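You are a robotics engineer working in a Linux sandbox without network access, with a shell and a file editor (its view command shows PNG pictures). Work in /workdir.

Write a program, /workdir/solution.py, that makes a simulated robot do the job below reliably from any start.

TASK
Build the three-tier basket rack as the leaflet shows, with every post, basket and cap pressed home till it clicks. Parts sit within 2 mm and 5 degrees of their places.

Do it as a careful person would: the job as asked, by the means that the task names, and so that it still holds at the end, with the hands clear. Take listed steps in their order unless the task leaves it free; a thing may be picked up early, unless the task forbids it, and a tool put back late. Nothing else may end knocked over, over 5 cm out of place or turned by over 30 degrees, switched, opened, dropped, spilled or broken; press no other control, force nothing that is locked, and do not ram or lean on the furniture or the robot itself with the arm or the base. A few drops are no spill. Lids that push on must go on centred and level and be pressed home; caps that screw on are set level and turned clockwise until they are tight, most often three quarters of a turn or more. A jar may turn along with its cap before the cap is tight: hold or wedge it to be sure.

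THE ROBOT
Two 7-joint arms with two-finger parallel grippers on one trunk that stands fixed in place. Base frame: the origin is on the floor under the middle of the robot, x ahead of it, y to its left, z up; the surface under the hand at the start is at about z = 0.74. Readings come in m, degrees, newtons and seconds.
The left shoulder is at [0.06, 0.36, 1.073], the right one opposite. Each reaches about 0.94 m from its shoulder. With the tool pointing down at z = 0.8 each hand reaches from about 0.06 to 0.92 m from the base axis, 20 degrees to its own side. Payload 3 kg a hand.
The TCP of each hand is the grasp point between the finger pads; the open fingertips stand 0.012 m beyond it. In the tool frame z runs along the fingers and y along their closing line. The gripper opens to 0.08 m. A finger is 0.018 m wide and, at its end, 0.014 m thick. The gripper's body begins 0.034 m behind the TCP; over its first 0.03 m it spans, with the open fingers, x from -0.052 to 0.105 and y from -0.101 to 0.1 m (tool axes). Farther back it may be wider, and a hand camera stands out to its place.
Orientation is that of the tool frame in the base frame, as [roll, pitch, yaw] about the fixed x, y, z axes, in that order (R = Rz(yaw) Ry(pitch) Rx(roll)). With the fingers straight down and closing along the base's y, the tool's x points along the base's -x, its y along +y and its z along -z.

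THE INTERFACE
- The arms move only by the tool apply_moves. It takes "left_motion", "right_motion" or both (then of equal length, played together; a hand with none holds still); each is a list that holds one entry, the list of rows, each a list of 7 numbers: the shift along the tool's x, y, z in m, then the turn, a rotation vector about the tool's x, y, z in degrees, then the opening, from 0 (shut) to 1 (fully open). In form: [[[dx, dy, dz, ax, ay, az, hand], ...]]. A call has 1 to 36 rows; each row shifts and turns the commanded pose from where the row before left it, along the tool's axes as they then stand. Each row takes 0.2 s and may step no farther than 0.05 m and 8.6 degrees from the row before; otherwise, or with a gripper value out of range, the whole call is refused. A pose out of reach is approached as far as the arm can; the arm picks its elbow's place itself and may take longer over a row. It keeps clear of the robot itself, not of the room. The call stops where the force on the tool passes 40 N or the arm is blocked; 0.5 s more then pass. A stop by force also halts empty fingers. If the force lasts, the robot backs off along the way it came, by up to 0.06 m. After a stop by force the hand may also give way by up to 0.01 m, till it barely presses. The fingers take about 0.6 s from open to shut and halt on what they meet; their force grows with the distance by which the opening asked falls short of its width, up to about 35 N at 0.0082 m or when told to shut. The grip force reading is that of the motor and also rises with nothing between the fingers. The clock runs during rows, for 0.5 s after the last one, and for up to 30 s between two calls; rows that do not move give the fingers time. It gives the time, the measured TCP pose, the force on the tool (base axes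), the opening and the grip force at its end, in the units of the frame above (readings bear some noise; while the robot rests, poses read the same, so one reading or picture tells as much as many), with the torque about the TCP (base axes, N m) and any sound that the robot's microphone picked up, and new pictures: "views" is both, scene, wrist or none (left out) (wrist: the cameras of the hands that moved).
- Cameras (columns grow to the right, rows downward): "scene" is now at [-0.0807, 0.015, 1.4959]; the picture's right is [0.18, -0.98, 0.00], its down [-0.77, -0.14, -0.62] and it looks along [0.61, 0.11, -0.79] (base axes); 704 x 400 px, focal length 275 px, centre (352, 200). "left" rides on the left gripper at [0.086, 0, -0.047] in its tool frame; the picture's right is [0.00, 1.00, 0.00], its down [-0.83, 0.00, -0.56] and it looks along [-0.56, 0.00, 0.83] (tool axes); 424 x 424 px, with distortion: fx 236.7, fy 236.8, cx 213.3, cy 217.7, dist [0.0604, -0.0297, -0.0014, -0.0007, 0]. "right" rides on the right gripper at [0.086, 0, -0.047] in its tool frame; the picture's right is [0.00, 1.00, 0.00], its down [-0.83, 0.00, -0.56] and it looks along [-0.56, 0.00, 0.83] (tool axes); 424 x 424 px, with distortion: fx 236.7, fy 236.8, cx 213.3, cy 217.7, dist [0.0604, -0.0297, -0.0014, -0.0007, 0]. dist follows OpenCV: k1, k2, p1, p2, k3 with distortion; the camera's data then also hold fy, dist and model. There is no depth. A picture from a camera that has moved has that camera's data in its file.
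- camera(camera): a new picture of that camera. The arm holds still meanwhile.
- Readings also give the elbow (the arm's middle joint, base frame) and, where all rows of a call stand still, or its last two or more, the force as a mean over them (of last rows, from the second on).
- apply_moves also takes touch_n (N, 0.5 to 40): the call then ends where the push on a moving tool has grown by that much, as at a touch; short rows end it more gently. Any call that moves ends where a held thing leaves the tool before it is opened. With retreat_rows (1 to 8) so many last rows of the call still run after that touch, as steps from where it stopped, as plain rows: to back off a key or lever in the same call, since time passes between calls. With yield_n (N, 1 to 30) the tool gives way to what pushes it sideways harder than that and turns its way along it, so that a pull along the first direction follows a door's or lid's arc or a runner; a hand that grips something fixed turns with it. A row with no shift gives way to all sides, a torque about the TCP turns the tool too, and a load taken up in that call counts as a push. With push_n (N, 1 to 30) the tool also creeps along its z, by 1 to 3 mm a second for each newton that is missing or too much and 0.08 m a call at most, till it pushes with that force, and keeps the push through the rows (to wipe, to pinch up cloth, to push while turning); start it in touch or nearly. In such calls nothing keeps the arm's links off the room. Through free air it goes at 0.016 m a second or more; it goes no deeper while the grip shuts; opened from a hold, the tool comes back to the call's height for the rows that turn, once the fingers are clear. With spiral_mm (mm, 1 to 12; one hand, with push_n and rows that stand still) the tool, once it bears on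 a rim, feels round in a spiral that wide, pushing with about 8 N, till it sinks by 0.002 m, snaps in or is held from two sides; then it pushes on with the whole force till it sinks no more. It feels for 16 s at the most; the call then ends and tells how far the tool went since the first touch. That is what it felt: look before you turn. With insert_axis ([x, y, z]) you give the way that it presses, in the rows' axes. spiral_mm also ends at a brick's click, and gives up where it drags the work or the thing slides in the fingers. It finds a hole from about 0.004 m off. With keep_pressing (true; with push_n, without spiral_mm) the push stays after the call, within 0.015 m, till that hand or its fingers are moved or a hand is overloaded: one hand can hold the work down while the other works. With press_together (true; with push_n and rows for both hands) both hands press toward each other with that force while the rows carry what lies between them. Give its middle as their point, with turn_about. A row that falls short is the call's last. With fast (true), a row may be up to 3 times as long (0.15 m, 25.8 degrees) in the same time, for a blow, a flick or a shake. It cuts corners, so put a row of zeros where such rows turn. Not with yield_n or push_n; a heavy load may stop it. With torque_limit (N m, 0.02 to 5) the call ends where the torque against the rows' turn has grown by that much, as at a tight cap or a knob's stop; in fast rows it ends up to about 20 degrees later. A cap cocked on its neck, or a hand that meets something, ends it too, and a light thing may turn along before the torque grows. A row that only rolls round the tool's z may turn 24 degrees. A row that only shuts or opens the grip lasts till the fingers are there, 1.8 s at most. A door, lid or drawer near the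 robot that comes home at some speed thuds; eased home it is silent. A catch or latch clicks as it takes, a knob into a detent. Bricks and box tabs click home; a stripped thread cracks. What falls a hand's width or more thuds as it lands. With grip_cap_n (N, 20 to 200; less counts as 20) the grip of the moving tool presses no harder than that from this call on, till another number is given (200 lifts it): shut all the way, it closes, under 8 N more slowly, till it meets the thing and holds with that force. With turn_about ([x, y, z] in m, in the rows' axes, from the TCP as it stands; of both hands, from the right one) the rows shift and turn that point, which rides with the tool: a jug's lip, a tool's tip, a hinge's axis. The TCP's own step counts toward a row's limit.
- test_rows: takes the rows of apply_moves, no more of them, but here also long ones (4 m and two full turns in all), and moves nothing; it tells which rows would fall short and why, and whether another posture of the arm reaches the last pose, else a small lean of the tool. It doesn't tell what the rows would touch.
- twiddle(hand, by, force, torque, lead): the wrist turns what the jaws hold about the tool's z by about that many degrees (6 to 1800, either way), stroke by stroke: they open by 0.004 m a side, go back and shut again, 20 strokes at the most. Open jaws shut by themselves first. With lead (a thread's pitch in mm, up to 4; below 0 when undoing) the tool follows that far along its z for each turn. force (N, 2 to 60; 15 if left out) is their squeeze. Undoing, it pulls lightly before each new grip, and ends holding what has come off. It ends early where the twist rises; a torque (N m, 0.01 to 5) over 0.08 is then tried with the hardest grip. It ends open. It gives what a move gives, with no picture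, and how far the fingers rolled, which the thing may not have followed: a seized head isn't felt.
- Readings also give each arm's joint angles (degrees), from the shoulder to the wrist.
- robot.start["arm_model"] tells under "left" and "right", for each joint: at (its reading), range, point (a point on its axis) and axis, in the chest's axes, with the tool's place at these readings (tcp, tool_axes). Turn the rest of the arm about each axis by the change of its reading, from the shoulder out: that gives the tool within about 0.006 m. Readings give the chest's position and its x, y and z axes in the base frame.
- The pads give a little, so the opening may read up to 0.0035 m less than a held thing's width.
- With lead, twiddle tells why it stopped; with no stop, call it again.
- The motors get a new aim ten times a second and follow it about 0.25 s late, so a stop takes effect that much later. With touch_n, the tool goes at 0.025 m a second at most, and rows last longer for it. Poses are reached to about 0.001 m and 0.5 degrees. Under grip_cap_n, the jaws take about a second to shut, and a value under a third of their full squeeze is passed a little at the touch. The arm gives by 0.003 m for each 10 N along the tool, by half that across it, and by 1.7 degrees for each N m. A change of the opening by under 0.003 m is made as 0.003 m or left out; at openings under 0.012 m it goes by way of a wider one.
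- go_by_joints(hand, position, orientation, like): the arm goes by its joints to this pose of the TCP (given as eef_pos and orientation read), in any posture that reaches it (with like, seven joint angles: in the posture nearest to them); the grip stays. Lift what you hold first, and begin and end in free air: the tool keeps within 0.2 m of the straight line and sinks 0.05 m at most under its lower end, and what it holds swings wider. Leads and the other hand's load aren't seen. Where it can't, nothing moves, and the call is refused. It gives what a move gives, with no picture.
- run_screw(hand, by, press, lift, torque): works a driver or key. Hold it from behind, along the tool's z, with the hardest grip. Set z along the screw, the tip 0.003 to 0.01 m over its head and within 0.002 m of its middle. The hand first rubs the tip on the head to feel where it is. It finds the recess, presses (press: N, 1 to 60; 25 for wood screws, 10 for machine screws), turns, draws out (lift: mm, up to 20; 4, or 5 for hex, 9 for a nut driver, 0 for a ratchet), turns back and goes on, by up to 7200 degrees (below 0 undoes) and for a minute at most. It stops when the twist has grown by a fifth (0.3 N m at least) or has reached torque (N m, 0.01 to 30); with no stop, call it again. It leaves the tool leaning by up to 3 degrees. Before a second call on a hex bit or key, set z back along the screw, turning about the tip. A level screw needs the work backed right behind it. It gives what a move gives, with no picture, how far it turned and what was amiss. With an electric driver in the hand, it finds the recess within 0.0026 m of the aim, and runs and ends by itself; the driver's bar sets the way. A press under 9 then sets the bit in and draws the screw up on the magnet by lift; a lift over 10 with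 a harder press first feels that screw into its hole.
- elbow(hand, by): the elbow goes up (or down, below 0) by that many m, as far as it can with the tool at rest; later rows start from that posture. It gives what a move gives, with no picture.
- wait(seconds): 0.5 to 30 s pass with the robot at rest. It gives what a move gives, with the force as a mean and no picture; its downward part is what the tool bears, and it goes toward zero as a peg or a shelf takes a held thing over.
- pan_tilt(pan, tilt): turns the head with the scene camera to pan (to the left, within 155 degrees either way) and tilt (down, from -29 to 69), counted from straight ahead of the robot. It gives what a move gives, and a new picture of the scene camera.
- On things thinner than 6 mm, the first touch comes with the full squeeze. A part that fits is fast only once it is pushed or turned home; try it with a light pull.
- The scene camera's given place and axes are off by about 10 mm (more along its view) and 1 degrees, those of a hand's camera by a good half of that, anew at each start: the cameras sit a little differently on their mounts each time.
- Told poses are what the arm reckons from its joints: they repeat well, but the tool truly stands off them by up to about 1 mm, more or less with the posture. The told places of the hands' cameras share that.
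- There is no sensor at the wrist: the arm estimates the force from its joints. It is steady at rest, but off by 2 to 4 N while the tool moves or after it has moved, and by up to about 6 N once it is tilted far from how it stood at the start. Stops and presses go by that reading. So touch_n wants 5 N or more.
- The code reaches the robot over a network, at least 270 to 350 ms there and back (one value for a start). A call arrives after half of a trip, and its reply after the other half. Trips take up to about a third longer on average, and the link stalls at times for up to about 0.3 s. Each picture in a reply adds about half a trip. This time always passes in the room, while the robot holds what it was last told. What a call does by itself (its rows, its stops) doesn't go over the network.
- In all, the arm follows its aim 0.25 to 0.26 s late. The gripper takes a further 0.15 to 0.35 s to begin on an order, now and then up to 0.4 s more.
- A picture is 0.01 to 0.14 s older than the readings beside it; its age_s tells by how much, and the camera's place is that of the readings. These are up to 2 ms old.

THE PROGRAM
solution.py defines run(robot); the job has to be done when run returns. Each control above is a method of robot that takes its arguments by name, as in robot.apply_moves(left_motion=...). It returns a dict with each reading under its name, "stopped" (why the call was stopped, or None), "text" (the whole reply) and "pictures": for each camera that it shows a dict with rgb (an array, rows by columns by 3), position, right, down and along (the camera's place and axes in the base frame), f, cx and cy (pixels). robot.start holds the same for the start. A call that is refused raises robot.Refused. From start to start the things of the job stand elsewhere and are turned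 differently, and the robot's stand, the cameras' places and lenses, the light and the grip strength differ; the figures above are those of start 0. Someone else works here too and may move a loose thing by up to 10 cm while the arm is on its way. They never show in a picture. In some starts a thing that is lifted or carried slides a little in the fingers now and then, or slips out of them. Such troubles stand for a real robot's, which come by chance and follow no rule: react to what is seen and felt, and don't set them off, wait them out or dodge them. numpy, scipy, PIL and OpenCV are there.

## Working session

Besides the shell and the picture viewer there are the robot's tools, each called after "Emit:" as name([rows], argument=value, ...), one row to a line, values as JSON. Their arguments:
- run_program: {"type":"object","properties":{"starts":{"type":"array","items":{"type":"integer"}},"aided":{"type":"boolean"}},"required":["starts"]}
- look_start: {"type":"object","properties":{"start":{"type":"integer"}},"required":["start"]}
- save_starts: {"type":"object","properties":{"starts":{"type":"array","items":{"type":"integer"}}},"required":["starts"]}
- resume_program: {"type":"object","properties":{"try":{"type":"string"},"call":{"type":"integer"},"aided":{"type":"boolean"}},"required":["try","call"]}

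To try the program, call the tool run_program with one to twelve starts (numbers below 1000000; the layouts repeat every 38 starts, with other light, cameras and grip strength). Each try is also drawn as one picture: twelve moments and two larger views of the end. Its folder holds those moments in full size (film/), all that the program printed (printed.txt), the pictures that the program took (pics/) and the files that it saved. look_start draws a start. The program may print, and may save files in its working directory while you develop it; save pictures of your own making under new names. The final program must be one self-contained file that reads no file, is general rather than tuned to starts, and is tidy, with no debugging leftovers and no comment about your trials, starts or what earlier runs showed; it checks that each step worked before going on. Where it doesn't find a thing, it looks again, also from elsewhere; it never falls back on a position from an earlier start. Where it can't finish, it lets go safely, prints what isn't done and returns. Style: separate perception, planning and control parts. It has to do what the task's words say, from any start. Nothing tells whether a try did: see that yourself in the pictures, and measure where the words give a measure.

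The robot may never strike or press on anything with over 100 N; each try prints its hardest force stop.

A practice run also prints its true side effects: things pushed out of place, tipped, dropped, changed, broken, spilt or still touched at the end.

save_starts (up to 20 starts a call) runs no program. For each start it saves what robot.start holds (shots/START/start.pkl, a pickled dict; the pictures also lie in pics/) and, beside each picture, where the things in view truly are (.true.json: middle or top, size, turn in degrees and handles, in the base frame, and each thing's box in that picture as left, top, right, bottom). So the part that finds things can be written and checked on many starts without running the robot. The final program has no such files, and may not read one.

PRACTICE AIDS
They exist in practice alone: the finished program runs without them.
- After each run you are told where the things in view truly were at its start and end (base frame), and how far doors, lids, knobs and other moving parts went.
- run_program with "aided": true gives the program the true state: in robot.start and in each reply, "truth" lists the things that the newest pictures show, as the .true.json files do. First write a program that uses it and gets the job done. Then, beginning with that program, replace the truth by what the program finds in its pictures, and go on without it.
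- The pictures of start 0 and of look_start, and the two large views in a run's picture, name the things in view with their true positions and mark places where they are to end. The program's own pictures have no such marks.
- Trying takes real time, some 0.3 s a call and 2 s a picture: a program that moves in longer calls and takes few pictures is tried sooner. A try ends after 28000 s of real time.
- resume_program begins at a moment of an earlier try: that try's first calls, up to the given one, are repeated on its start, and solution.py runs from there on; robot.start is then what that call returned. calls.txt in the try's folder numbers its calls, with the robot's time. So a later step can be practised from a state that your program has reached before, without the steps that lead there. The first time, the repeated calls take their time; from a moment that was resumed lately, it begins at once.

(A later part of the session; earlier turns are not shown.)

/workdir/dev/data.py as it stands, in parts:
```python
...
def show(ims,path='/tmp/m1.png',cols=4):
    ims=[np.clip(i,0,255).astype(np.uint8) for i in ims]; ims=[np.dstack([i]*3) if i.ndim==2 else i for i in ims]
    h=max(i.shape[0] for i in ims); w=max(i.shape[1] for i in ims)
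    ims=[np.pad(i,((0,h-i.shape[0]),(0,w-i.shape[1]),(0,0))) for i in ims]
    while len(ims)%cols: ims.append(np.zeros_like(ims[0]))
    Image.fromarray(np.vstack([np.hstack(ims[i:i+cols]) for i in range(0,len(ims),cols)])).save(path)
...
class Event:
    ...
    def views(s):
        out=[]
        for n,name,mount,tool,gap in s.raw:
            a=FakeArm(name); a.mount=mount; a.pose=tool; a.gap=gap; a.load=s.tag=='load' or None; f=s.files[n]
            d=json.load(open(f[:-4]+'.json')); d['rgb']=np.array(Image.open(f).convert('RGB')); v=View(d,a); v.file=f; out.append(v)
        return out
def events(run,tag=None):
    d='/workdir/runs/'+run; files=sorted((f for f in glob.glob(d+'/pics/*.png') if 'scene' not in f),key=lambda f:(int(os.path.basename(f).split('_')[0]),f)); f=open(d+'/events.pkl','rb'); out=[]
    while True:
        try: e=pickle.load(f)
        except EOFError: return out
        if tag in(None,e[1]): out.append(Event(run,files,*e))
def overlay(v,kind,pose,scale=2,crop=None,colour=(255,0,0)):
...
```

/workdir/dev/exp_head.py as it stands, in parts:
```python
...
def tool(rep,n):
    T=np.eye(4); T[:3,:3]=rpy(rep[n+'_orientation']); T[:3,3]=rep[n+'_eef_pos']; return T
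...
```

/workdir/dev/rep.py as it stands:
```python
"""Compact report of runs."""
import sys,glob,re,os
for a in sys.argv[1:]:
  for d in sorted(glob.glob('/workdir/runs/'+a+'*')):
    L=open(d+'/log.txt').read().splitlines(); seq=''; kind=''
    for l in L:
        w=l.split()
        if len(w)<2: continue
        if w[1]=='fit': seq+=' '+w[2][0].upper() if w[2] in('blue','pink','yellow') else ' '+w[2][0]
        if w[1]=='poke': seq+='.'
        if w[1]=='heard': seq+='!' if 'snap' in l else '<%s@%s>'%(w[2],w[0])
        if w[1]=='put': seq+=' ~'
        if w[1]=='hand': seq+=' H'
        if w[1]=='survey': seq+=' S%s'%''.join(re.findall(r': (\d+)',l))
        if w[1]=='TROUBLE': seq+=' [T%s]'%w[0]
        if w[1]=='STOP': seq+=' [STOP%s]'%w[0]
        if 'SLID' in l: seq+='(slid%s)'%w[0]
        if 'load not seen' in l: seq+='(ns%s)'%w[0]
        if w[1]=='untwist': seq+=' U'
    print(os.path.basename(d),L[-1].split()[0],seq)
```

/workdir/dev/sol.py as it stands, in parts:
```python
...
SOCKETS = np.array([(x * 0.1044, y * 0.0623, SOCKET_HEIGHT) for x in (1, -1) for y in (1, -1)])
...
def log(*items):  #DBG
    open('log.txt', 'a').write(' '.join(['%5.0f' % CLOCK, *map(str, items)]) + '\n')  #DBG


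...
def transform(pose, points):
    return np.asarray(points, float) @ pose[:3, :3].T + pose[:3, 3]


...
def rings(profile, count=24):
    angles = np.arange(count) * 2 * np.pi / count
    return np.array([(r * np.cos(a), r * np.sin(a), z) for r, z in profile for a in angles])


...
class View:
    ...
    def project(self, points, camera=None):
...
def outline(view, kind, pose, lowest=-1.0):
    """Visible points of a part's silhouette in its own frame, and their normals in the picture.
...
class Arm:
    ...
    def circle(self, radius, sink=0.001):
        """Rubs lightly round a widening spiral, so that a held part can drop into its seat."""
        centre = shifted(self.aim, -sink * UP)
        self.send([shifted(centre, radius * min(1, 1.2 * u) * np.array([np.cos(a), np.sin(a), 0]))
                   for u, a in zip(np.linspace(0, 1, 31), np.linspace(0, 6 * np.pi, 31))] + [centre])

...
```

Emit:
run_program(starts=[1,4,23,7,11,6])

```text
start 1: the program ran to its end; ended at 890 s after 420 calls; force stops 0; side effects: none; picture: runs/024_start1/film.png
truly, at the start (base frame, m): footed blue basket middle [0.552, 0.014, 0.767], turned -162.0 degrees; white basket divider middle [0.432, 0.295, 0.774], turned -87.0 degrees; white basket divider middle [0.43, -0.301, 0.774], turned -89.0 degrees; pink basket middle [0.662, 0.264, 0.772], turned -165.0 degrees; yellow basket middle [0.661, -0.255, 0.772], turned -158.0 degrees; grey post middle [0.484, 0.388, 0.793], turned 93.0 degrees; grey post middle [0.488, 0.328, 0.793], turned 93.0 degrees; grey post middle [0.492, 0.269, 0.793], turned 93.0 degrees; grey post middle [0.495, 0.209, 0.793], turned 93.0 degrees; grey post middle [0.486, -0.211, 0.793], turned 91.0 degrees; grey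 post middle [0.487, -0.271, 0.793], turned 91.0 degrees; grey post middle [0.488, -0.331, 0.793], turned 91.0 degrees; grey post middle [0.489, -0.391, 0.793], turned 91.0 degrees; grey dome cap middle [0.573, 0.379, 0.761], turned 91.0 degrees; grey dome cap middle [0.6, 0.436, 0.761], turned 152.0 degrees; grey dome cap middle [0.47, -0.125, 0.752], turned -91.0 degrees
truly, at the end (base frame, m): footed blue basket middle [0.709, 0.028, 0.767], turned -113.0 degrees; white basket divider middle [0.434, 0.296, 0.774], turned -86.0 degrees; white basket divider middle [0.43, -0.301, 0.774], turned -89.0 degrees; pink basket middle [0.709, 0.028, 0.859], turned -113.0 degrees; yellow basket middle [0.709, 0.028, 0.947], turned -113.0 degrees; grey post middle [0.807, 0.099, 0.914], turned 51.0 degrees; grey post middle [0.693, 0.148, 0.914], turned 20.0 degrees; grey post middle [0.693, 0.148, 0.826], turned 51.0 degrees; grey post middle [0.724, -0.092, 0.826], turned 133.0 degrees; grey post middle [0.724, -0.092, 0.914], turned 88.0 degrees; grey post middle [0.611, -0.043, 0.826], turned 133.0 degrees; grey post middle [0.611, -0.043, 0.914], turned 88.0 degrees; grey dome cap middle [0.807, 0.099, 0.972], turned 48.0 degrees; grey dome cap middle [0.693, 0.148, 0.972], turned 107.0 degrees; grey dome cap middle [0.611, -0.043, 0.972], turned -96.0 degrees; grey dome cap middle [0.724, -0.092, 0.972], turned -131.0 degrees
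Trying again: the post does not enter its socket.
Trying again: the rack was not seen.
Trying again: the rack was not seen.
Trying again: the rack was not seen.
Not done: divider, divider.

start 4: the program ran to its end; ended at 833 s after 449 calls; force stops 0; side effects: none; picture: runs/024_start4/film.png
truly, at the start (base frame, m): footed blue basket middle [0.459, -0.002, 0.767], turned -1.0 degrees; white basket divider middle [0.332, 0.255, 0.774], turned -90.0 degrees; white basket divider middle [0.332, -0.355, 0.774], turned -90.0 degrees; pink basket middle [0.529, 0.289, 0.772], turned 94.0 degrees; yellow basket middle [0.561, -0.229, 0.772], turned -79.0 degrees; grey post middle [0.39, 0.345, 0.793], turned 90.0 degrees; grey post middle [0.39, 0.285, 0.793], turned 90.0 degrees; grey post middle [0.39, 0.225, 0.793], turned 90.0 degrees; grey post middle [0.39, 0.165, 0.793], turned 90.0 degrees; grey post middle [0.39, -0.265, 0.793], turned 90.0 degrees; grey post middle [0.39, -0.325, 0.793], turned 90.0 degrees; grey post middle [0.39, -0.385, 0.793], turned 90.0 degrees; grey post middle [0.39, -0.445, 0.793], turned 90.0 degrees; grey dome cap middle [0.347, 0.405, 0.752], turned 3.0 degrees; grey dome cap middle [0.298, 0.108, 0.752], turned 28.0 degrees; grey dome cap middle [0.309, -0.132, 0.752], turned -67.0 degrees
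truly, at the end (base frame, m): footed blue basket middle [0.352, -0.049, 0.767], turned -91.0 degrees; white basket divider middle [0.332, 0.255, 0.774], turned -90.0 degrees; white basket divider middle [0.332, -0.356, 0.774], turned -90.0 degrees; pink basket middle [0.352, -0.049, 0.859], turned 89.0 degrees; yellow basket middle [0.352, -0.049, 0.947], turned -91.0 degrees; grey post middle [0.292, 0.055, 0.914], turned 69.0 degrees; grey post middle [0.292, 0.055, 0.826], turned 115.0 degrees; grey post middle [0.289, -0.153, 0.826], turned 154.0 degrees; grey post middle [0.289, -0.153, 0.914], turned 110.0 degrees; grey dome cap middle [0.416, 0.054, 0.972], turned -123.0 degrees; grey dome cap middle [0.734, 0.241, 0.752], turned -49.0 degrees; grey dome cap middle [0.413, -0.154, 0.972], turned -47.0 degrees; grey dome cap middle [0.289, -0.153, 0.972], turned -49.0 degrees; yellow basket board middle [0.445, -0.356, 0.751], turned -90.0 degrees; pink basket board middle [0.445, 0.255, 0.751], turned -90.0 degrees; dish cloth middle [0.416, 0.594, 0.74], its own corners [[0.288, 0.724, 0.741], [0.284, 0.475, 0.741], [0.537, 0.468, 0.741], [0.541, 0.718, 0.741]], 100% lying open
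Trying again: the blue basket slipped out of the fingers.
Trying again: no cap was found.
Trying again: no cap was found.
Trying again: no cap was found.
Not done: cap, divider, divider.

start 23: the program ran to its end; ended at 826 s after 420 calls; force stops 0; side effects: none; picture: runs/024_start23/film.png
truly, at the start (base frame, m): footed blue basket middle [0.705, 0.075, 0.767], turned -13.0 degrees; white basket divider middle [0.655, 0.347, 0.774], turned -87.0 degrees; white basket divider middle [0.63, -0.262, 0.774], turned -91.0 degrees; pink basket middle [0.855, 0.332, 0.772], turned 92.0 degrees; yellow basket middle [0.89, -0.23, 0.772], turned 2.0 degrees; grey post middle [0.708, 0.439, 0.793], turned 93.0 degrees; grey post middle [0.711, 0.38, 0.793], turned 93.0 degrees; grey post middle [0.715, 0.32, 0.793], turned 93.0 degrees; grey post middle [0.718, 0.26, 0.793], turned 93.0 degrees; grey post middle [0.689, -0.173, 0.793], turned 89.0 degrees; grey post middle [0.688, -0.233, 0.793], turned 89.0 degrees; grey post middle [0.687, -0.293, 0.793], turned 89.0 degrees; grey post middle [0.686, -0.353, 0.793], turned 89.0 degrees; grey dome cap middle [0.589, 0.478, 0.752], turned 130.0 degrees; grey dome cap middle [0.587, 0.364, 0.752], turned 161.0 degrees; grey dome cap middle [0.666, -0.06, 0.752], turned 41.0 degrees
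truly, at the end (base frame, m): footed blue basket middle [0.668, 0.15, 0.772], turned -131.0 degrees; white basket divider middle [0.655, 0.341, 0.781], turned -87.0 degrees; white basket divider middle [0.63, -0.262, 0.774], turned -91.0 degrees; pink basket middle [0.667, 0.146, 0.864], turned 49.0 degrees; yellow basket middle [0.667, 0.143, 0.952], turned -131.0 degrees; grey post middle [0.782, 0.183, 0.921], turned 63.0 degrees; grey post middle [0.688, 0.264, 0.923], turned 32.0 degrees; grey post middle [0.689, 0.267, 0.835], turned 63.0 degrees; grey post middle [0.647, 0.028, 0.826], turned 114.0 degrees; grey post middle [0.553, 0.109, 0.829], turned 68.0 degrees; grey post middle [0.552, 0.106, 0.917], turned 68.0 degrees; grey post middle [0.646, 0.025, 0.914], turned 113.0 degrees; grey dome cap middle [0.782, 0.18, 0.979], turned 68.0 degrees; grey dome cap middle [0.688, 0.261, 0.982], turned 101.0 degrees; grey dome cap middle [0.646, 0.023, 0.973], turned 65.0 degrees; grey dome cap middle [0.552, 0.104, 0.975], turned 166.0 degrees
Trying again: the rack was not seen.
Trying again: the yellow basket slipped out of the fingers.
Trying again: the rack was not seen.
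Trying again: the rack was not seen.
Not done: divider, divider.

start 7: the program ran to its end; ended at 372 s after 185 calls; force stops 0; side effects: rack post is still touched; picture: runs/024_start7/film.png
truly, at the start (base frame, m): footed blue basket middle [0.651, 0.057, 0.767], turned -136.0 degrees; white basket divider middle [0.59, 0.364, 0.774], turned -93.0 degrees; white basket divider middle [0.603, -0.267, 0.774], turned -94.0 degrees; pink basket middle [0.833, 0.317, 0.772], turned -164.0 degrees; yellow basket middle [0.825, -0.313, 0.772], turned 78.0 degrees; grey post middle [0.653, 0.45, 0.793], turned 87.0 degrees; grey post middle [0.65, 0.39, 0.793], turned 87.0 degrees; grey post middle [0.646, 0.331, 0.793], turned 87.0 degrees; grey post middle [0.643, 0.271, 0.793], turned 87.0 degrees; grey post middle [0.666, -0.181, 0.793], turned 86.0 degrees; grey post middle [0.663, -0.241, 0.793], turned 86.0 degrees; grey post middle [0.659, -0.301, 0.793], turned 86.0 degrees; grey post middle [0.655, -0.361, 0.793], turned 86.0 degrees; grey dome cap middle [0.537, 0.495, 0.752], turned 167.0 degrees; grey dome cap middle [0.677, 0.507, 0.751], turned -1.0 degrees; grey dome cap middle [0.672, -0.103, 0.752], turned -4.0 degrees
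truly, at the end (base frame, m): footed blue basket middle [0.612, 0.042, 0.767], turned 93.0 degrees; white basket divider middle [0.59, 0.364, 0.774], turned -93.0 degrees; white basket divider middle [0.603, -0.267, 0.774], turned -94.0 degrees; pink basket middle [0.833, 0.317, 0.772], turned -164.0 degrees; yellow basket middle [0.825, -0.313, 0.772], turned 78.0 degrees; grey post middle [0.653, 0.45, 0.793], turned 87.0 degrees; grey post middle [0.65, 0.39, 0.793], turned 87.0 degrees; grey post middle [0.646, 0.331, 0.793], turned 87.0 degrees; grey post middle [0.42, 0.508, 1.079], turned 124.0 degrees; grey post middle [0.666, -0.181, 0.793], turned 86.0 degrees; grey post middle [0.663, -0.241, 0.793], turned 86.0 degrees; grey post middle [0.659, -0.301, 0.793], turned 86.0 degrees; grey post middle [0.655, -0.361, 0.793], turned 86.0 degrees; grey dome cap middle [0.537, 0.495, 0.752], turned 167.0 degrees; grey dome cap middle [0.677, 0.507, 0.751], turned -1.0 degrees; grey dome cap middle [0.648, -0.467, 0.752], turned 26.0 degrees
Trying again: something lies where the blue basket was to stand.
Trying again: something lies where the post was to stand.
Trying again: something lies where the post was to stand.
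Trying again: something lies where the post was to stand.
Not done: post, post, post, post, pink, post, post, post, post, yellow, cap, cap, cap, cap, divider, divider.

start 11: the program ran to its end; ended at 1446 s after 686 calls; force stops 0; side effects: none; picture: runs/024_start11/film.png
truly, at the start (base frame, m): footed blue basket middle [0.473, -0.006, 0.767], turned -170.0 degrees; white basket divider middle [0.4, 0.289, 0.774], turned -92.0 degrees; white basket divider middle [0.382, -0.305, 0.774], turned -90.0 degrees; pink basket middle [0.616, 0.302, 0.772], turned 140.0 degrees; yellow basket middle [0.635, -0.345, 0.772], turned 130.0 degrees; grey post middle [0.461, 0.377, 0.793], turned 88.0 degrees; grey post middle [0.459, 0.317, 0.793], turned 88.0 degrees; grey post middle [0.457, 0.257, 0.793], turned 88.0 degrees; grey post middle [0.455, 0.197, 0.793], turned 88.0 degrees; grey post middle [0.44, -0.215, 0.793], turned 90.0 degrees; grey post middle [0.44, -0.275, 0.793], turned 90.0 degrees; grey post middle [0.44, -0.335, 0.793], turned 90.0 degrees; grey post middle [0.44, -0.395, 0.793], turned 90.0 degrees; grey dome cap middle [0.403, 0.394, 0.761], turned 88.0 degrees; grey dome cap middle [0.306, 0.252, 0.751], turned -76.0 degrees; grey dome cap middle [0.433, -0.116, 0.751], turned -146.0 degrees
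truly, at the end (base frame, m): footed blue basket middle [0.601, -0.025, 0.767], turned 97.0 degrees; white basket divider middle [0.4, 0.288, 0.774], turned -92.0 degrees; white basket divider middle [0.606, -0.058, 0.952], turned -173.0 degrees; pink basket middle [0.601, -0.025, 0.859], turned 97.0 degrees; yellow basket middle [0.601, -0.025, 0.947], turned 97.0 degrees; grey post middle [0.528, 0.071, 0.914], turned 73.0 degrees; grey post middle [0.528, 0.071, 0.826], turned 44.0 degrees; grey post middle [0.675, -0.121, 0.826], turned 116.0 degrees; grey post middle [0.552, -0.135, 0.914], turned 114.0 degrees; grey post middle [0.675, -0.121, 0.914], turned 160.0 degrees; grey post middle [0.552, -0.135, 0.826], turned 116.0 degrees; grey dome cap middle [0.651, 0.086, 0.972], turned 72.0 degrees; grey dome cap middle [0.552, -0.135, 0.972], turned -170.0 degrees; grey dome cap middle [0.528, 0.071, 0.972], turned 169.0 degrees; grey dome cap middle [0.675, -0.121, 0.972], turned -74.0 degrees; yellow basket board middle [0.495, -0.305, 0.751], turned -90.0 degrees
Trying again: the cap is not where it was.
Trying again: no cap was found.
Trying again: the rack was not seen.
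Trying again: the divider does not go into its slots.
Not done: divider.

start 6: the program ran to its end; ended at 866 s after 433 calls; force stops 0; side effects: none; picture: runs/024_start6/film.png
truly, at the start (base frame, m): footed blue basket middle [0.672, -0.058, 0.767], turned -162.0 degrees; white basket divider middle [0.482, 0.255, 0.774], turned -90.0 degrees; white basket divider middle [0.482, -0.355, 0.774], turned -90.0 degrees; pink basket middle [0.734, 0.269, 0.772], turned 48.0 degrees; yellow basket middle [0.718, -0.4, 0.772], turned -77.0 degrees; grey post middle [0.54, 0.345, 0.793], turned 90.0 degrees; grey post middle [0.54, 0.285, 0.793], turned 90.0 degrees; grey post middle [0.54, 0.225, 0.793], turned 90.0 degrees; grey post middle [0.54, 0.165, 0.793], turned 90.0 degrees; grey post middle [0.54, -0.265, 0.793], turned 90.0 degrees; grey post middle [0.54, -0.325, 0.793], turned 90.0 degrees; grey post middle [0.54, -0.385, 0.793], turned 90.0 degrees; grey post middle [0.54, -0.445, 0.793], turned 90.0 degrees; grey dome cap middle [0.437, 0.13, 0.752], turned 9.0 degrees; grey dome cap middle [0.424, 0.221, 0.753], turned -128.0 degrees; grey dome cap middle [0.461, -0.122, 0.752], turned -170.0 degrees
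truly, at the end (base frame, m): footed blue basket middle [0.63, -0.081, 0.767], turned -95.0 degrees; white basket divider middle [0.633, -0.047, 0.952], turned -5.0 degrees; white basket divider middle [0.627, -0.115, 0.952], turned 175.0 degrees; pink basket middle [0.63, -0.081, 0.859], turned 85.0 degrees; yellow basket middle [0.63, -0.081, 0.947], turned -95.0 degrees; grey post middle [0.577, 0.028, 0.914], turned 65.0 degrees; grey post middle [0.577, 0.028, 0.826], turned 111.0 degrees; grey post middle [0.7, 0.018, 0.914], turned 65.0 degrees; grey post middle [0.683, -0.19, 0.826], turned 105.0 degrees; grey post middle [0.683, -0.19, 0.914], turned 150.0 degrees; grey post middle [0.559, -0.179, 0.914], turned 105.0 degrees; grey post middle [0.559, -0.179, 0.826], turned 106.0 degrees; grey dome cap middle [0.7, 0.018, 0.972], turned -45.0 degrees; grey dome cap middle [0.577, 0.028, 0.972], turned 35.0 degrees; grey dome cap middle [0.683, -0.19, 0.972], turned -125.0 degrees; grey dome cap middle [0.559, -0.179, 0.972], turned 3.0 degrees
The rack is built.
```

```bash
cd /workdir/dev; python3 rep.py 024; cat > lg <<'EOF'
#!/bin/bash
# lg run from to [exclude]
awk -v a=$2 -v b=$3 '$1>=a && $1<=b' /workdir/runs/$1/log.txt | grep -v -E "elbow|cap fits|follow|heard snap${4:+|$4}" | cut -c1-130 | awk '{$1=$1};1' | sed 's/-0\.0/0/g; s/ 0\.0/ 0/g'
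EOF
chmod +x lg; ./lg 024_start1 130 300 'locate|grip|grasp' | head -50
```

```text
024_start1 881  S842111 B p.! p.! p......... ~ [T298] p..! p..! P..! p.! p.! p..! p.! Y...! c..! c.! c(slid739)...! c.! d... [T863] d [T867] d [T871] ~
024_start11 1446  S842111 B p.! p..! p.! p..! P..! p....! p..! p.! p.....! Y..! ~ [T605] S032000 ~ c(ns700).....! H ~ c.! ~ ~ ~ ~ ~(slid1050) ~ ~ ~ c.! [T1161] S012000 c.! d(slid1259)...(slid1286) d(slid1318)..(slid1337) [T1337] d...(slid1369)(slid1371)...(slid1399)... [T1427] ~
024_start23 826  S842111 ~ B p(slid180).! p.! p.! p..! P.! p.! p.! p.! p... [T464] p.! [STOP500] [T500] S042001 Y.! c..! c.! c.! c.! d... [T803] d [T807] ~<thud@811>
024_start4 827  S842111 ~ ~ B [STOP191] [T191] S832111 B p.! p.! p.! p..! P..! p.! p.! p.! p.! Y.! c.! ~ c.! ~ c..! [T762] S002000 [T794] S002000 [T827]
024_start6 858  S842111 B p.! p..! p..! p..! P.! ~ p.! p.! p..! p.! Y.! c.! c.! ~ c.! H(slid726)(ns726) ~ c.! d. d.(slid858)
024_start7 368  S842111 ~ B [T163] ~ S942111 B p(slid263).........(slid341) ~ [T348](slid350) ~ [T355] ~ [T362] ~
140 fit post left
143 held 0.84 (1.0 0 75.2 | 180.0 -0.1 180.0) -> (-0.3 1.2 74.6 | 178.9 0.1 180.0)
143 rack 81 (646.8 -1.2 750.8 | 0 0 89.9)
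150 poke (0.6 0.3 0.4 | 0 0 0.2) [-0.1, -0.1, 1.7]
152 press 20 (2.1 -0.1 -0.7 | -0.4 -0.5 0.2) 0162
156 pick post (487.0 -208.0 748.7 | 0 0 0)
162 off 3.3 0.3 (420.0 460.0 1119.7 | -180.0 0 -180.0) [-1.0, -33.6, -12.2, 142.6, -7.4, 70.7, -8.8]
165 off 3.2 0.3 (487.0 -208.0 894.7 | 180.0 0 135.0) [-47.6, 4.8, 66.4, 146.7, -8.5, 31.7, 70.8]
173 fit post right
180 held 0.74 (0.5 0 76.0 | 180.0 0.3 180.0) -> (-0.1 1.0 74.8 | 179.8 0 -180.0)
180 rack 81 (644.5 0.8 750.8 | 0 0 90.3)
186 poke (0 0.1 1.1 | -0.2 0 0) [0.5, -0.8, -0.3]
188 press 20 (0.8 0.3 -0.3 | 0.3 -0.2 -0.1) 0162
192 pick post (489.0 328.0 748.7 | 0 0 0)
196 off 2.1 0.5 (420.0 -460.0 1119.7 | -180.0 0 -180.0) [-8.8, -33.1, -6.1, 143.5, -3.2, 69.7, -12.6]
206 fit post left
210 held 0.83 (-0.3 0 76.0 | 180.0 0.2 180.0) -> (-1.6 1.8 75.7 | 178.9 0.8 180.0)
210 rack 65 (645.5 -0.1 751.7 | 0 0 90.1)
215 poke (-0.4 0.7 9.9 | 0.2 0.5 0) [0.5, -1.4, 1.0]
224 poke (0.3 -0.3 10.0 | 0.2 0.5 0) [-0.3, 0.9, 1.3]
233 poke (0.5 0 10.0 | 0.2 0.2 0) [1.0, 1.0, 1.9]
236 held 0.98 (-1.6 1.8 75.7 | 178.9 0.8 180.0) -> (-1.5 2.1 75.6 | 178.9 0.7 180.0)
236 rack 67 (644.4 5.2 751.6 | 0 0 89.5)
242 poke (1.0 -0.4 10.1 | -0.3 -0.1 -0.4) [-0.3, -1.5, 1.8]
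250 poke (0.9 -0.3 10.1 | -0.3 -0.1 -0.4) [-1.2, 0.2, 0.9]
259 poke (0.8 -0.3 10.1 | -0.3 0 -0.4) [3.0, -0.4, 0.4]
262 held 0.93 (-1.5 2.1 75.6 | 178.9 0.7 180.0) -> (-1.6 2.0 75.7 | 178.9 0.9 180.0)
262 rack 66 (644.3 6.9 751.4 | 0 0 89.1)
268 poke (0.8 -0.6 10.2 | 0 -0.1 0.2) [-0.3, 1.0, 0.7]
276 poke (1.7 -0.6 10.4 | -0.1 -0.3 0.2) [-0.8, 1.0, 1.8]
285 poke (1.5 -0.7 10.4 | -0.2 0 0.2) [-0.6, -0.9, 1.9]
286 held 0.92 (-1.6 2.0 75.7 | 178.9 0.9 180.0) -> (-1.3 1.9 75.9 | 178.9 0.9 180.0)
286 put aside left (509.5 479.7 739.9 | -1.1 0 -60.0) [-60. 1. -0.]
294 down at (1.0 -0.1 0.3 | 0.2 0.2 0.1)
298 TROUBLE
300 pick post (493.0 269.0 748.7 | 0 0 0)
```

```bash
cd /workdir/dev; cat >> data.py <<'EOF'
def ring_overlay(im,v,rack,scale):
    for s in SOCKETS:
        for p in v.project(transform(rack,rings([(.0078,0)],24)+s)): cv2.circle(im,tuple(np.round((p+.5)*scale-.5).astype(int)),0 if scale<4 else 1,(0,255,0),-1)
    return im
EOF
cat > /tmp/t.py <<'EOF'
from data import *
import sol; sol.log=lambda *a:None
ims=[]
def pairs(run,clocks):
    ev=events(run)
    for a,b in zip(ev,ev[1:]):
        if a.tag=='load' and b.tag=='rack' and round(a.clock) in clocks: yield a,b
for run,clocks in (('024_start1',(143,180,210,236,262)),('024_start7',(263,))):
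  for a,b in pairs(run,clocks):
    v=a.views[0]; im=overlay(v,a.part.kind,v.tool@a.result,4); ring_overlay(im,v,b.result,4)
    ims.append(im[150*4:260*4,165*4:265*4])
    if round(a.clock) in (210,263): 
        big=ring_overlay(overlay(v,'blue',b.result,2),v,b.result,2); ims.append(cv2.resize(big,(424,424),interpolation=cv2.INTER_AREA))
show(ims,cols=4)
EOF
./py -W ignore /tmp/t.py; ./lg 024_start7 80 270 'grip|grasp|off' | tail -24
```

```text
142 locate blue (653.7 53.3 749.7 | 0 0 44.2) -> (651.2 57.5 750.4 | -0.4 -0.2 43.5)
147 locate blue (651.2 57.5 750.4 | -0.4 -0.2 43.5) -> (651.0 57.4 750.5 | -0.3 -0.4 43.7)
151 fit blue left
163 down at (0.4 0.1 -7.6 | 0.3 -0.1 0)
163 TROUBLE
165 put aside left (648.8 59.8 749.6 | 0.5 -0.2 43.6) [43. -0. 0.]
174 down at (-0.5 0.2 -7.0 | 0.4 0.1 0.3)
211 posts [0.64, 0.71, 0.72, 0.78, 0.7, 0.64, 0.32, 0.61, 0.58, 0.42, 0.17]
211 small [0.84, 0.83, 0.8, 0.6, 0.51, 0.5, 0.37, 0.36, 0.35]
211 survey {'post': 9, 'cap': 4, 'divider': 2, 'blue': 1, 'pink': 1, 'yellow': 1} table 0.7397 edge 0.501
211 site cost 0.406
211 site (606.0 48.0 749.7 | 0 0 90.0) caps in the way 0
211 pick blue (653.1 56.4 749.7 | 0 0 42.5)
222 locate blue (653.1 56.4 749.7 | 0 0 42.5) -> (649.6 59.1 750.7 | -0.4 -0.2 43.0)
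226 locate blue (649.6 59.1 750.7 | -0.4 -0.2 43.0) -> (649.5 58.7 750.5 | -0.3 -0.4 43.2)
231 fit blue left
242 down at (-0.1 0.6 -3.1 | -0.2 -0.2 -0.1)
248 rack 100 (606.5 48.1 750.4 | 0 0 -90.1)
248 pick post (642.0 271.0 748.7 | 0 0 0)
252 locate post (642.0 271.0 748.7 | 0 0 0) -> (643.7 271.5 748.7 | 0 -0.3 0)
261 fit post left
263 held 0.66 SLID (-0.7 0 76.4 | 180.0 0.4 180.0) -> (-2.2 1.0 71.2 | 179.7 -1.6 -180.0)
263 rack 81 (606.3 47.8 750.7 | 0 0 -90.0)
269 poke (0.2 -0.2 15.8 | -0.1 0.2 0.2) [0.2, -1.1, 1.3]
```

View /tmp/m1.png

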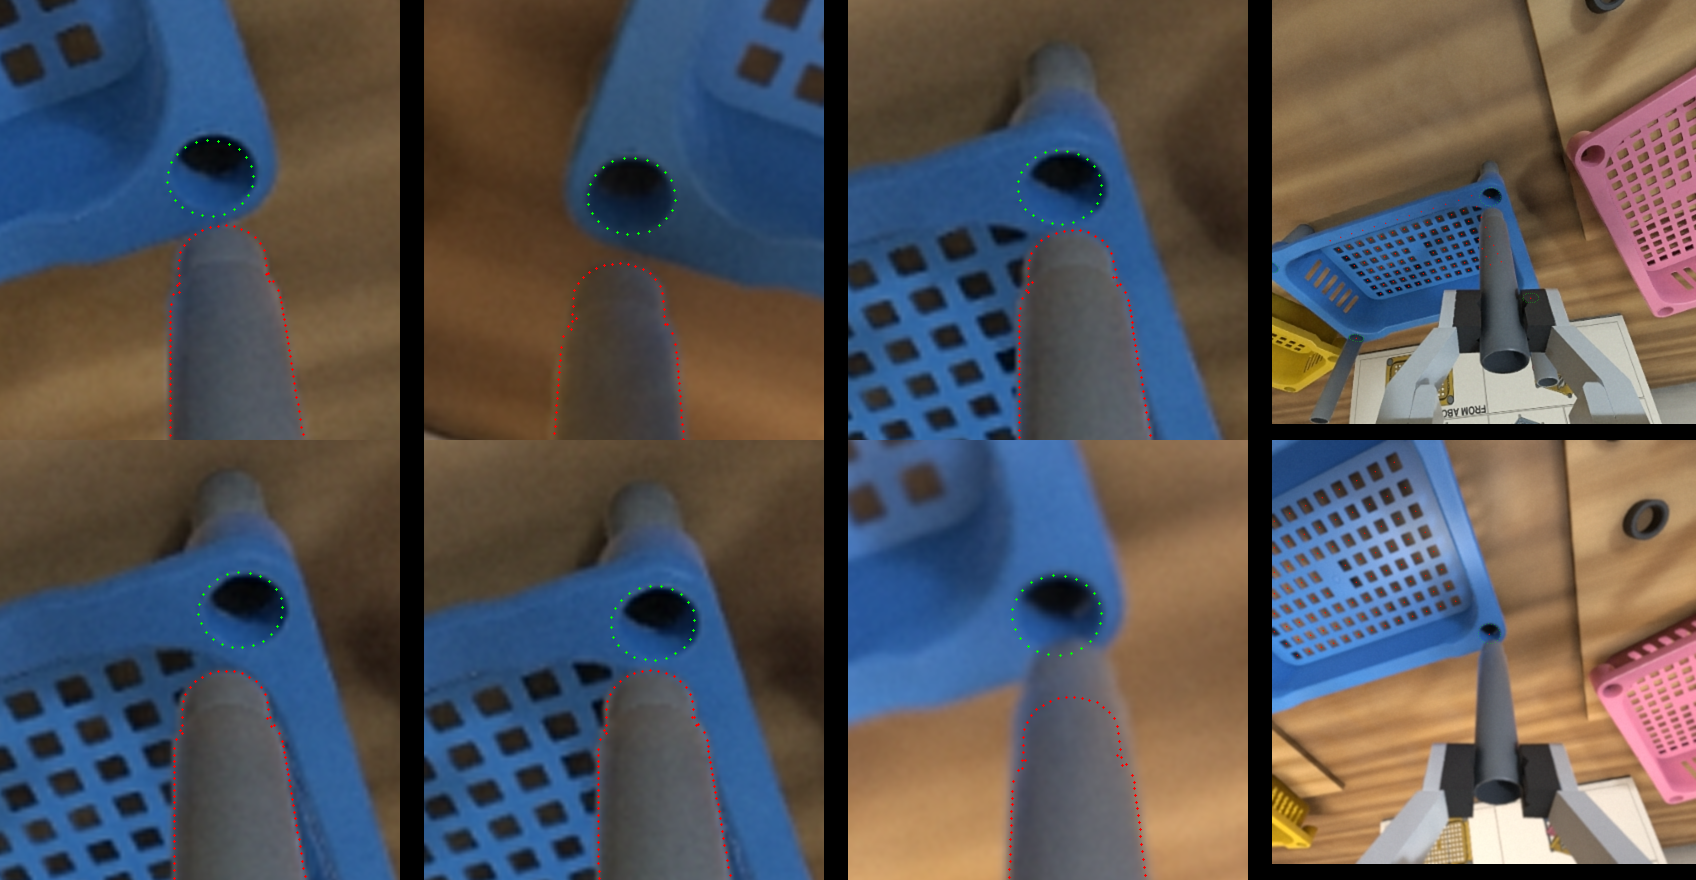

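```bash
cd /workdir/dev; grep -h -A3 'fit blue' ../runs/02[034]*/log.txt | grep 'down at' | awk '{printf "%s ",$6}'; echo; echo == 4; ./lg 024_start4 160 192 'locate' | tail -8; echo == 23; ./lg 024_start23 420 502 'locate|grip|off' | tail -24;  echo == 1; grep -E ' rack ' ../runs/024_start1/log.txt | awk '{printf "%s:%s,%s,%s ",$1,$4,$5,$10}'; echo;  ./lg 024_start1 815 875 'locate|grip'
```

```text
-0.3 0.3 -0.5 -0.6 -0.6 -0.0 -0.0 -17.8 0.2 -0.9 -0.5 -0.7 -0.5 -7.6 -3.1 
== 4
168 site cost 1.4660000000000002
168 site (354.0 -49.5 750.3 | 0 0 90.0) caps in the way 0
168 pick blue (454.1 0 750.3 | 0 0 178.9)
168 grasp right fit 0 [179. 0. 0.] 0.158
183 grip blue 0138 [-0.8, 0.3, 1.8]
184 fit blue right
191 STOP stopped in row 10 (right hand): the held thing left the tool; the commanded pose is now the measured one (287.0 -50.
191 TROUBLE
== 23
420 press 20 (1.1 -0.5 0.7 | 0.1 -0.2 -0.4) 0163
424 pick post (685.0 -292.0 749.0 | 0 0 0)
424 grasp right fit 06 [0. 0. 0.] 0.163
435 fit post right
438 held 0.91 (0.4 0 75.9 | 180.0 0 180.0) -> (-1.1 -0.9 75.3 | 179.6 0.2 180.0)
438 rack 54 (650.0 42.9 838.3 | 0 0 89.8)
443 poke (-0.3 -0.4 11.9 | -0.2 0.1 -0.2) [0.8, 0.9, 3.1]
452 poke (-0.6 -1.1 11.9 | -0.3 0.2 -0.1) [-0.8, 0.2, 1.1]
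461 poke (0.4 -0.7 11.9 | 0 -0.3 -0.1) [-0.1, 2.0, 2.2]
464 held 0.84 (-1.1 -0.9 75.3 | 179.6 0.2 180.0) -> (-0.7 -0.5 75.3 | 179.6 -0.1 -180.0)
464 TROUBLE
467 fit post right
468 held 0.85 (-0.7 -0.5 75.3 | 179.6 -0.1 -180.0) -> (-0.5 -0.8 75.4 | 179.6 -0.1 -180.0)
468 rack 51 (650.6 45.0 837.9 | 0 0 90.8)
475 poke (0.4 -0.2 1.9 | 0 0 0.2) [-0.2, 0.4, 3.1]
477 press 20 (1.1 -0.2 0.5 | 0 -0.2 0.2) 0163
480 pick yellow (896.0 -228.4 750.0 | 0 0 0.6)
480 grasp right fit 2.47 [-179. 20. -0.] 01
500 STOP stopped in row 4 (right hand): the held thing left the tool; the commanded pose is now the measured one (883.0 -296.
500 TROUBLE
== 1
128:(647.4,-1.0,90.1) 143:(646.8,-1.2,89.9) 180:(644.5,0.8,90.3) 210:(645.5,-0.1,90.1) 236:(644.4,5.2,89.5) 262:(644.3,6.9,89.1) 314:(644.3,11.4,88.6) 353:(641.0,13.5,89.1) 399:(642.1,9.3,88.6) 424:(640.4,10.3,89.2) 450:(641.1,8.3,88.9) 484:(638.5,9.9,89.7) 515:(640.0,8.3,89.5) 554:(637.9,9.6,89.9) 583:(638.4,8.6,89.7) 617:(638.6,10.3,89.2) 650:(640.2,8.4,88.8) 701:(637.6,7.2,89.5) 739:(639.6,5.8,89.5) 796:(636.7,3.8,91.5) 834:(637.9,0.5,91.6) 
815 grasp left fit 0.17 [-86. 0. 0.] 0.114
829 fit divider left
834 held 0.97 (0.0 -0.5 46.6 | -179.8 0 -0.1) -> (-0.8 2.3 46.4 | -179.3 -0.1 0)
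834 rack 88 (637.9 0.5 926.6 | 0 0 91.6)
843 poke (0.3 -0.3 15.4 | 0.1 -0.1 0.2) [0.2, -1.9, 1.4]
851 poke (-0.3 0.2 15.0 | 0.1 -0.1 0.1) [-0.4, -0.4, 1.0]
860 poke (-0.1 0 14.9 | 0.1 -0.1 0.1) [-1.2, -1.2, 0.6]
863 held 0.95 (-0.8 2.3 46.4 | -179.3 -0.1 0) -> (-1.1 2.2 46.3 | -179.1 -0.1 0)
863 TROUBLE
865 fit divider left
867 held 0.91 (-1.1 2.2 46.3 | -179.1 -0.1 0) -> (-1.1 2.2 46.2 | -179.0 -0.1 -0.1)
867 TROUBLE
869 fit divider left
871 held 0.9 (-1.1 2.2 46.2 | -179.0 -0.1 -0.1) -> (-1.0 2.2 46.1 | -179.0 -0.1 0)
871 TROUBLE
873 put aside left (436.8 296.5 749.3 | 0.9 0.2 93.7) [-86. -0. -0.]
```

```bash
cd /workdir/dev; ./lg 024_start23 765 812 'locate|grip|off'; ./lg 024_start11 1250 1340 'locate|grip|off|grasp' | head -24; cat > /tmp/t.py <<'EOF'
from data import *
import sol; sol.log=lambda *a:None
ims=[]
for run,clocks in (('024_start1',(834,863)),('024_start23',range(760,804)),('024_start11',(1259,1286,1318,1337))):
  for a in events(run,'load'):
    if round(a.clock) in clocks and a.part.kind=='divider':
        v=a.views[0]; ims.append(overlay(v,a.part.kind,v.tool@a.result,1))
show(ims,cols=4)
EOF
./py -W ignore /tmp/t.py
```

```text
769 fit divider left
775 held 0.94 (0.2 -0.3 46.5 | -179.7 0.1 0.1) -> (1.3 -0.1 46.6 | 179.6 0.1 -0.3)
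775 rack 93 (648.6 42.8 926.8 | 0 0 -90.2)
783 poke (-0.8 0.6 22.1 | 0.1 0.1 0.2) [-1.2, 0.6, 0.1]
791 poke (-0.4 1.0 21.6 | 0.1 0 0.2) [-1.2, 0.5, 0.7]
800 poke (-1.2 1.1 21.2 | 0.1 0.1 0.2) [-1.9, 0.1, -0.2]
803 held 0.74 (1.3 -0.1 46.6 | 179.6 0.1 -0.3) -> (1.3 0.1 46.6 | 179.3 0.1 -0.4)
803 TROUBLE
805 fit divider left
807 held 0.76 (1.3 0.1 46.6 | 179.3 0.1 -0.4) -> (1.3 -0.1 46.6 | 179.1 0 -0.4)
807 TROUBLE
809 put aside left (655.2 347.1 749.0 | -0.8 0.2 93.5) [-87. -0. 0.]
811 heard thud
1253 fit divider right
1259 held 0.88 SLID (0.4 0.9 46.0 | -179.5 -0.3 -179.8) -> (6.5 -0.1 45.7 | 179.2 -6.0 -179.6)
1259 rack 85 (598.4 -14.4 927.2 | 0 0 94.5)
1267 poke (-0.1 -0.2 19.0 | -0.2 0 -0.1) [-1.1, 0.1, 1.2]
1277 poke (-0.1 -0.2 3.4 | -0.2 0 -0.2) [1.0, -0.9, 2.5]
1286 poke (0.5 -0.3 2.3 | -0.2 0.4 -0.1) [0.8, -0.2, 1.9]
1286 held 0.66 SLID (6.5 -0.1 45.7 | 179.2 -6.0 -179.6) -> (1.7 0.3 40.2 | 179.7 -5.5 -179.3)
1286 rack 46 (602.3 -13.8 927.7 | 0 0 94.1)
1286 in slot (-0.9 0.3 7.8 | 0.2 -0.1 -179.9)
1290 pick divider (402.0 288.0 748.9 | 0 0 88.0)
1312 fit divider left
1318 held 0.67 SLID (0.2 0.3 46.2 | 179.3 0 0.2) -> (4.3 1.9 50.0 | 177.5 4.0 -0.1)
1318 rack 69 (601.9 -14.5 926.9 | 0 0 94.4)
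1326 poke (-0.8 -0.7 14.1 | 0 0 0.3) [0.1, -1.8, 1.0]
1337 poke (-0.8 -0.4 -1.5 | -0.1 -0.1 0.3) [1.1, -1.8, 2.6]
1337 held 0.64 SLID (4.3 1.9 50.0 | 177.5 4.0 -0.1) -> (-5.4 1.6 44.4 | 177.2 -2.4 0.2)
1337 TROUBLE
1339 fit divider left
1340 held 0.77 (-5.4 1.6 44.4 | 177.2 -2.4 0.2) -> (-5.0 1.5 44.4 | 177.1 -2.5 0)
1340 rack 70 (605.0 -15.2 927.1 | 0 0 94.4)
```

View /tmp/m1.png

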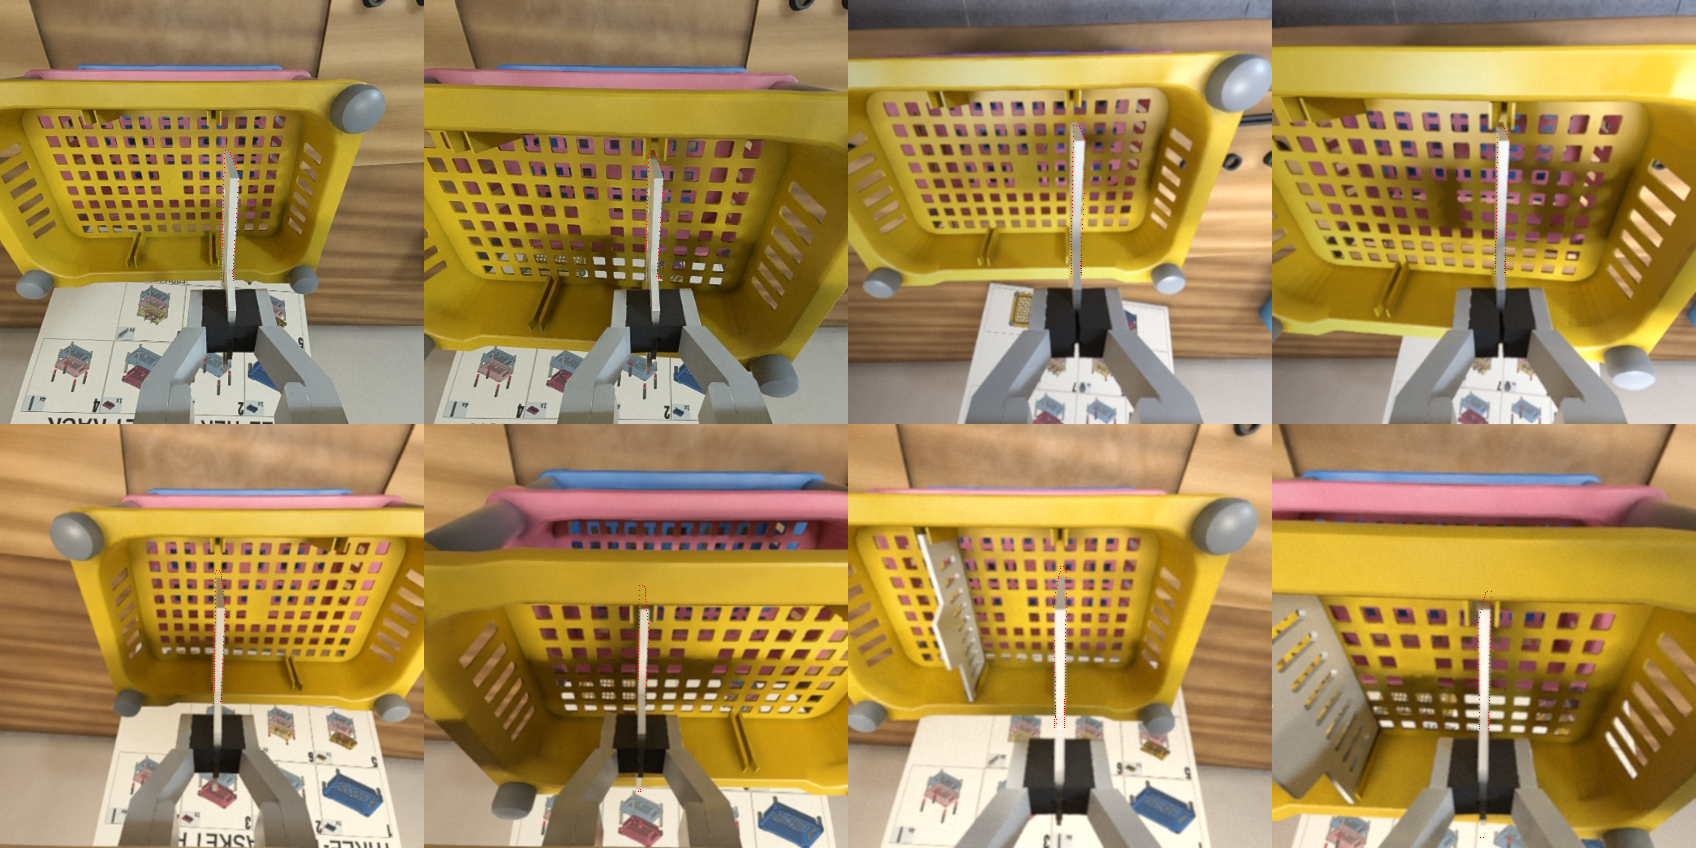

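```bash
cd /workdir/dev; grep -h STOP ../runs/024_start{4,23}/log.txt | cut -c1-220; ./lg 024_start23 480 560 'posts|small' | head -14; ./lg 024_start4 191 260 'posts|small|off' | head -8; grep -n -B3 -A1 -i 'left the tool' ../runs/024_start4/calls.txt | cut -c1-200 | head; sed -n 88,96p ../runs/024_start4/calls.txt | cut -c1-160; ls ../runs/024_start4/film ../runs/024_start23/film | tr '\n' ' '
```

```text
  191    STOP stopped in row 10 (right hand): the held thing left the tool; the commanded pose is now the measured one (287.0 -50.6 806.1 | -178.1 0.0 -90.2) 0.0
  500    STOP stopped in row 4 (right hand): the held thing left the tool; the commanded pose is now the measured one (883.0 -296.9 822.0 | -179.8 -14.7 2.3) 0.0
480 pick yellow (896.0 -228.4 750.0 | 0 0 0.6)
480 grasp right fit 2.47 [-179. 20. -0.] 01
491 locate yellow (896.0 -228.4 750.0 | 0 0 0.6) -> (888.8 -228.8 751.7 | 0.2 5.1 2.1)
496 locate yellow (888.8 -228.8 751.7 | 0.2 5.1 2.1) -> (888.9 -228.9 752.0 | 0.1 5.1 2.1)
498 grip yellow 0138 [0.0, 3.1, 1.7]
500 STOP stopped in row 4 (right hand): the held thing left the tool; the commanded pose is now the measured one (883.0 -296.
500 TROUBLE
541 survey {'post': 0, 'cap': 4, 'divider': 2, 'blue': 0, 'pink': 0, 'yellow': 1} table 0.74 edge 0.549
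541 pick yellow (891.2 -230.0 750.0 | 0 0 1.2)
541 grasp right fit 2.39 [-179. 20. -0.] 014
553 locate yellow (891.2 -230.0 750.0 | 0 0 1.2) -> (887.9 -230.3 751.5 | 0.2 -0.3 1.3)
558 locate yellow (887.9 -230.3 751.5 | 0.2 -0.3 1.3) -> (887.4 -230.8 751.9 | -0.2 -0.2 1.4)
560 grip yellow 014 [-0.5, 3.0, 2.0]
191 STOP stopped in row 10 (right hand): the held thing left the tool; the commanded pose is now the measured one (287.0 -50.
191 TROUBLE
223 survey {'post': 8, 'cap': 3, 'divider': 2, 'blue': 1, 'pink': 1, 'yellow': 1} table 0.7403 edge 0.249
223 site cost 1.4660000000000002
223 site (354.0 -49.5 750.3 | 0 0 90.0) caps in the way 0
223 pick blue (368.4 -49.2 750.3 | 0 0 89.8)
223 grasp left fit 0 [-90. 0. 0.] 0.208
234 locate blue (368.4 -49.2 750.3 | 0 0 89.8) -> (366.3 -50.6 750.5 | -0.1 0.3 89.6)
88 161.7 s elbow
89 164.6 s apply_moves
90 166.4 s apply_moves
91 167.8 s apply_moves
92 171.7 s apply_moves
93 174.5 s apply_moves
94 176.1 s elbow
95 176.4 s camera
96 177.9 s apply_moves
../runs/024_start23/film: 00_0s.png 01_37s.png 02_59s.png 03_97s.png 04_150s.png 05_191s.png 06_273s.png 07_341s.png 08_475s.png 09_652s.png 10_723s.png 11_826s.png  ../runs/024_start4/film: 00_0s.png 01_36s.png 02_60s.png 03_104s.png 04_150s.png 05_212s.png 06_262s.png 07_368s.png 08_508s.png 09_661s.png 10_734s.png 11_833s.png 
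```

```bash
cd /workdir/dev; grep -h SLID ../runs/024*/log.txt | cut -c1-120 | head -12; cat > /tmp/t.py <<'EOF'
from data import *
import sol; sol.log=lambda *a:None
ims=[]
for run,clocks in (('024_start23',(180,)),('024_start1',(739,)),('024_start6',(726,)),('024_start11',(700,1050,)),('024_start7',(263,))):
  for a in events(run,'load'):
    if round(a.clock) in clocks:
        v=a.views[0]; im=overlay(v,a.part.kind,v.tool@(a.result if a.result is not None else a.part.pose),3)
        for p in v.project(transform(v.tool@a.part.pose,outline(v,a.part.kind,v.tool@a.part.pose)[0])): cv2.circle(im,tuple(np.round((p+.5)*3-.5).astype(int)),1,(0,255,0),-1)
        ims.append(im[170*3:400*3,165*3:265*3])
show(ims,cols=6)
EOF
./py -W ignore /tmp/t.py
```

```text
  739    held 1.0 SLID (-0.4 0.0 22.8 | 180.0 -0.4 180.0) -> (-2.6 4.0 23.7 | -179.3 1.0 -180.0)
 1050    held 1.0 SLID (-15.3 0.0 10.6 | 180.0 68.8 180.0) -> (-19.3 0.4 10.7 | -179.8 72.6 -180.0)
 1259    held 0.88 SLID (0.4 0.9 46.0 | -179.5 -0.3 -179.8) -> (6.5 -0.1 45.7 | 179.2 -6.0 -179.6)
 1286    held 0.66 SLID (6.5 -0.1 45.7 | 179.2 -6.0 -179.6) -> (1.7 0.3 40.2 | 179.7 -5.5 -179.3)
 1318    held 0.67 SLID (0.2 0.3 46.2 | 179.3 0.0 0.2) -> (4.3 1.9 50.0 | 177.5 4.0 -0.1)
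 1337    held 0.64 SLID (4.3 1.9 50.0 | 177.5 4.0 -0.1) -> (-5.4 1.6 44.4 | 177.2 -2.4 0.2)
 1369    held 0.67 SLID (-5.0 1.5 44.4 | 177.1 -2.5 -0.0) -> (1.6 1.6 50.6 | 177.7 1.1 -0.2)
 1371    held 0.6 SLID (1.6 1.6 50.6 | 177.7 1.1 -0.2) -> (10.3 2.1 53.2 | 177.5 6.6 -0.4)
 1399    held 0.56 SLID (10.3 2.1 53.2 | 177.5 6.6 -0.4) -> (20.7 1.8 56.5 | 177.7 14.6 -0.7)
  180    held 0.87 SLID (0.9 0.0 75.7 | 180.0 -0.3 180.0) -> (0.8 -0.4 81.8 | -179.9 -0.9 180.0)
  726    held 0.2 SLID (0.3 0.0 24.9 | 180.0 -0.2 180.0) -> (4.7 3.1 26.0 | 179.7 -0.7 -180.0)
  858    held 0.75 SLID (-0.3 -0.4 46.7 | -179.2 -0.1 180.0) -> (-7.9 0.0 40.4 | -179.4 6.0 179.9)
```

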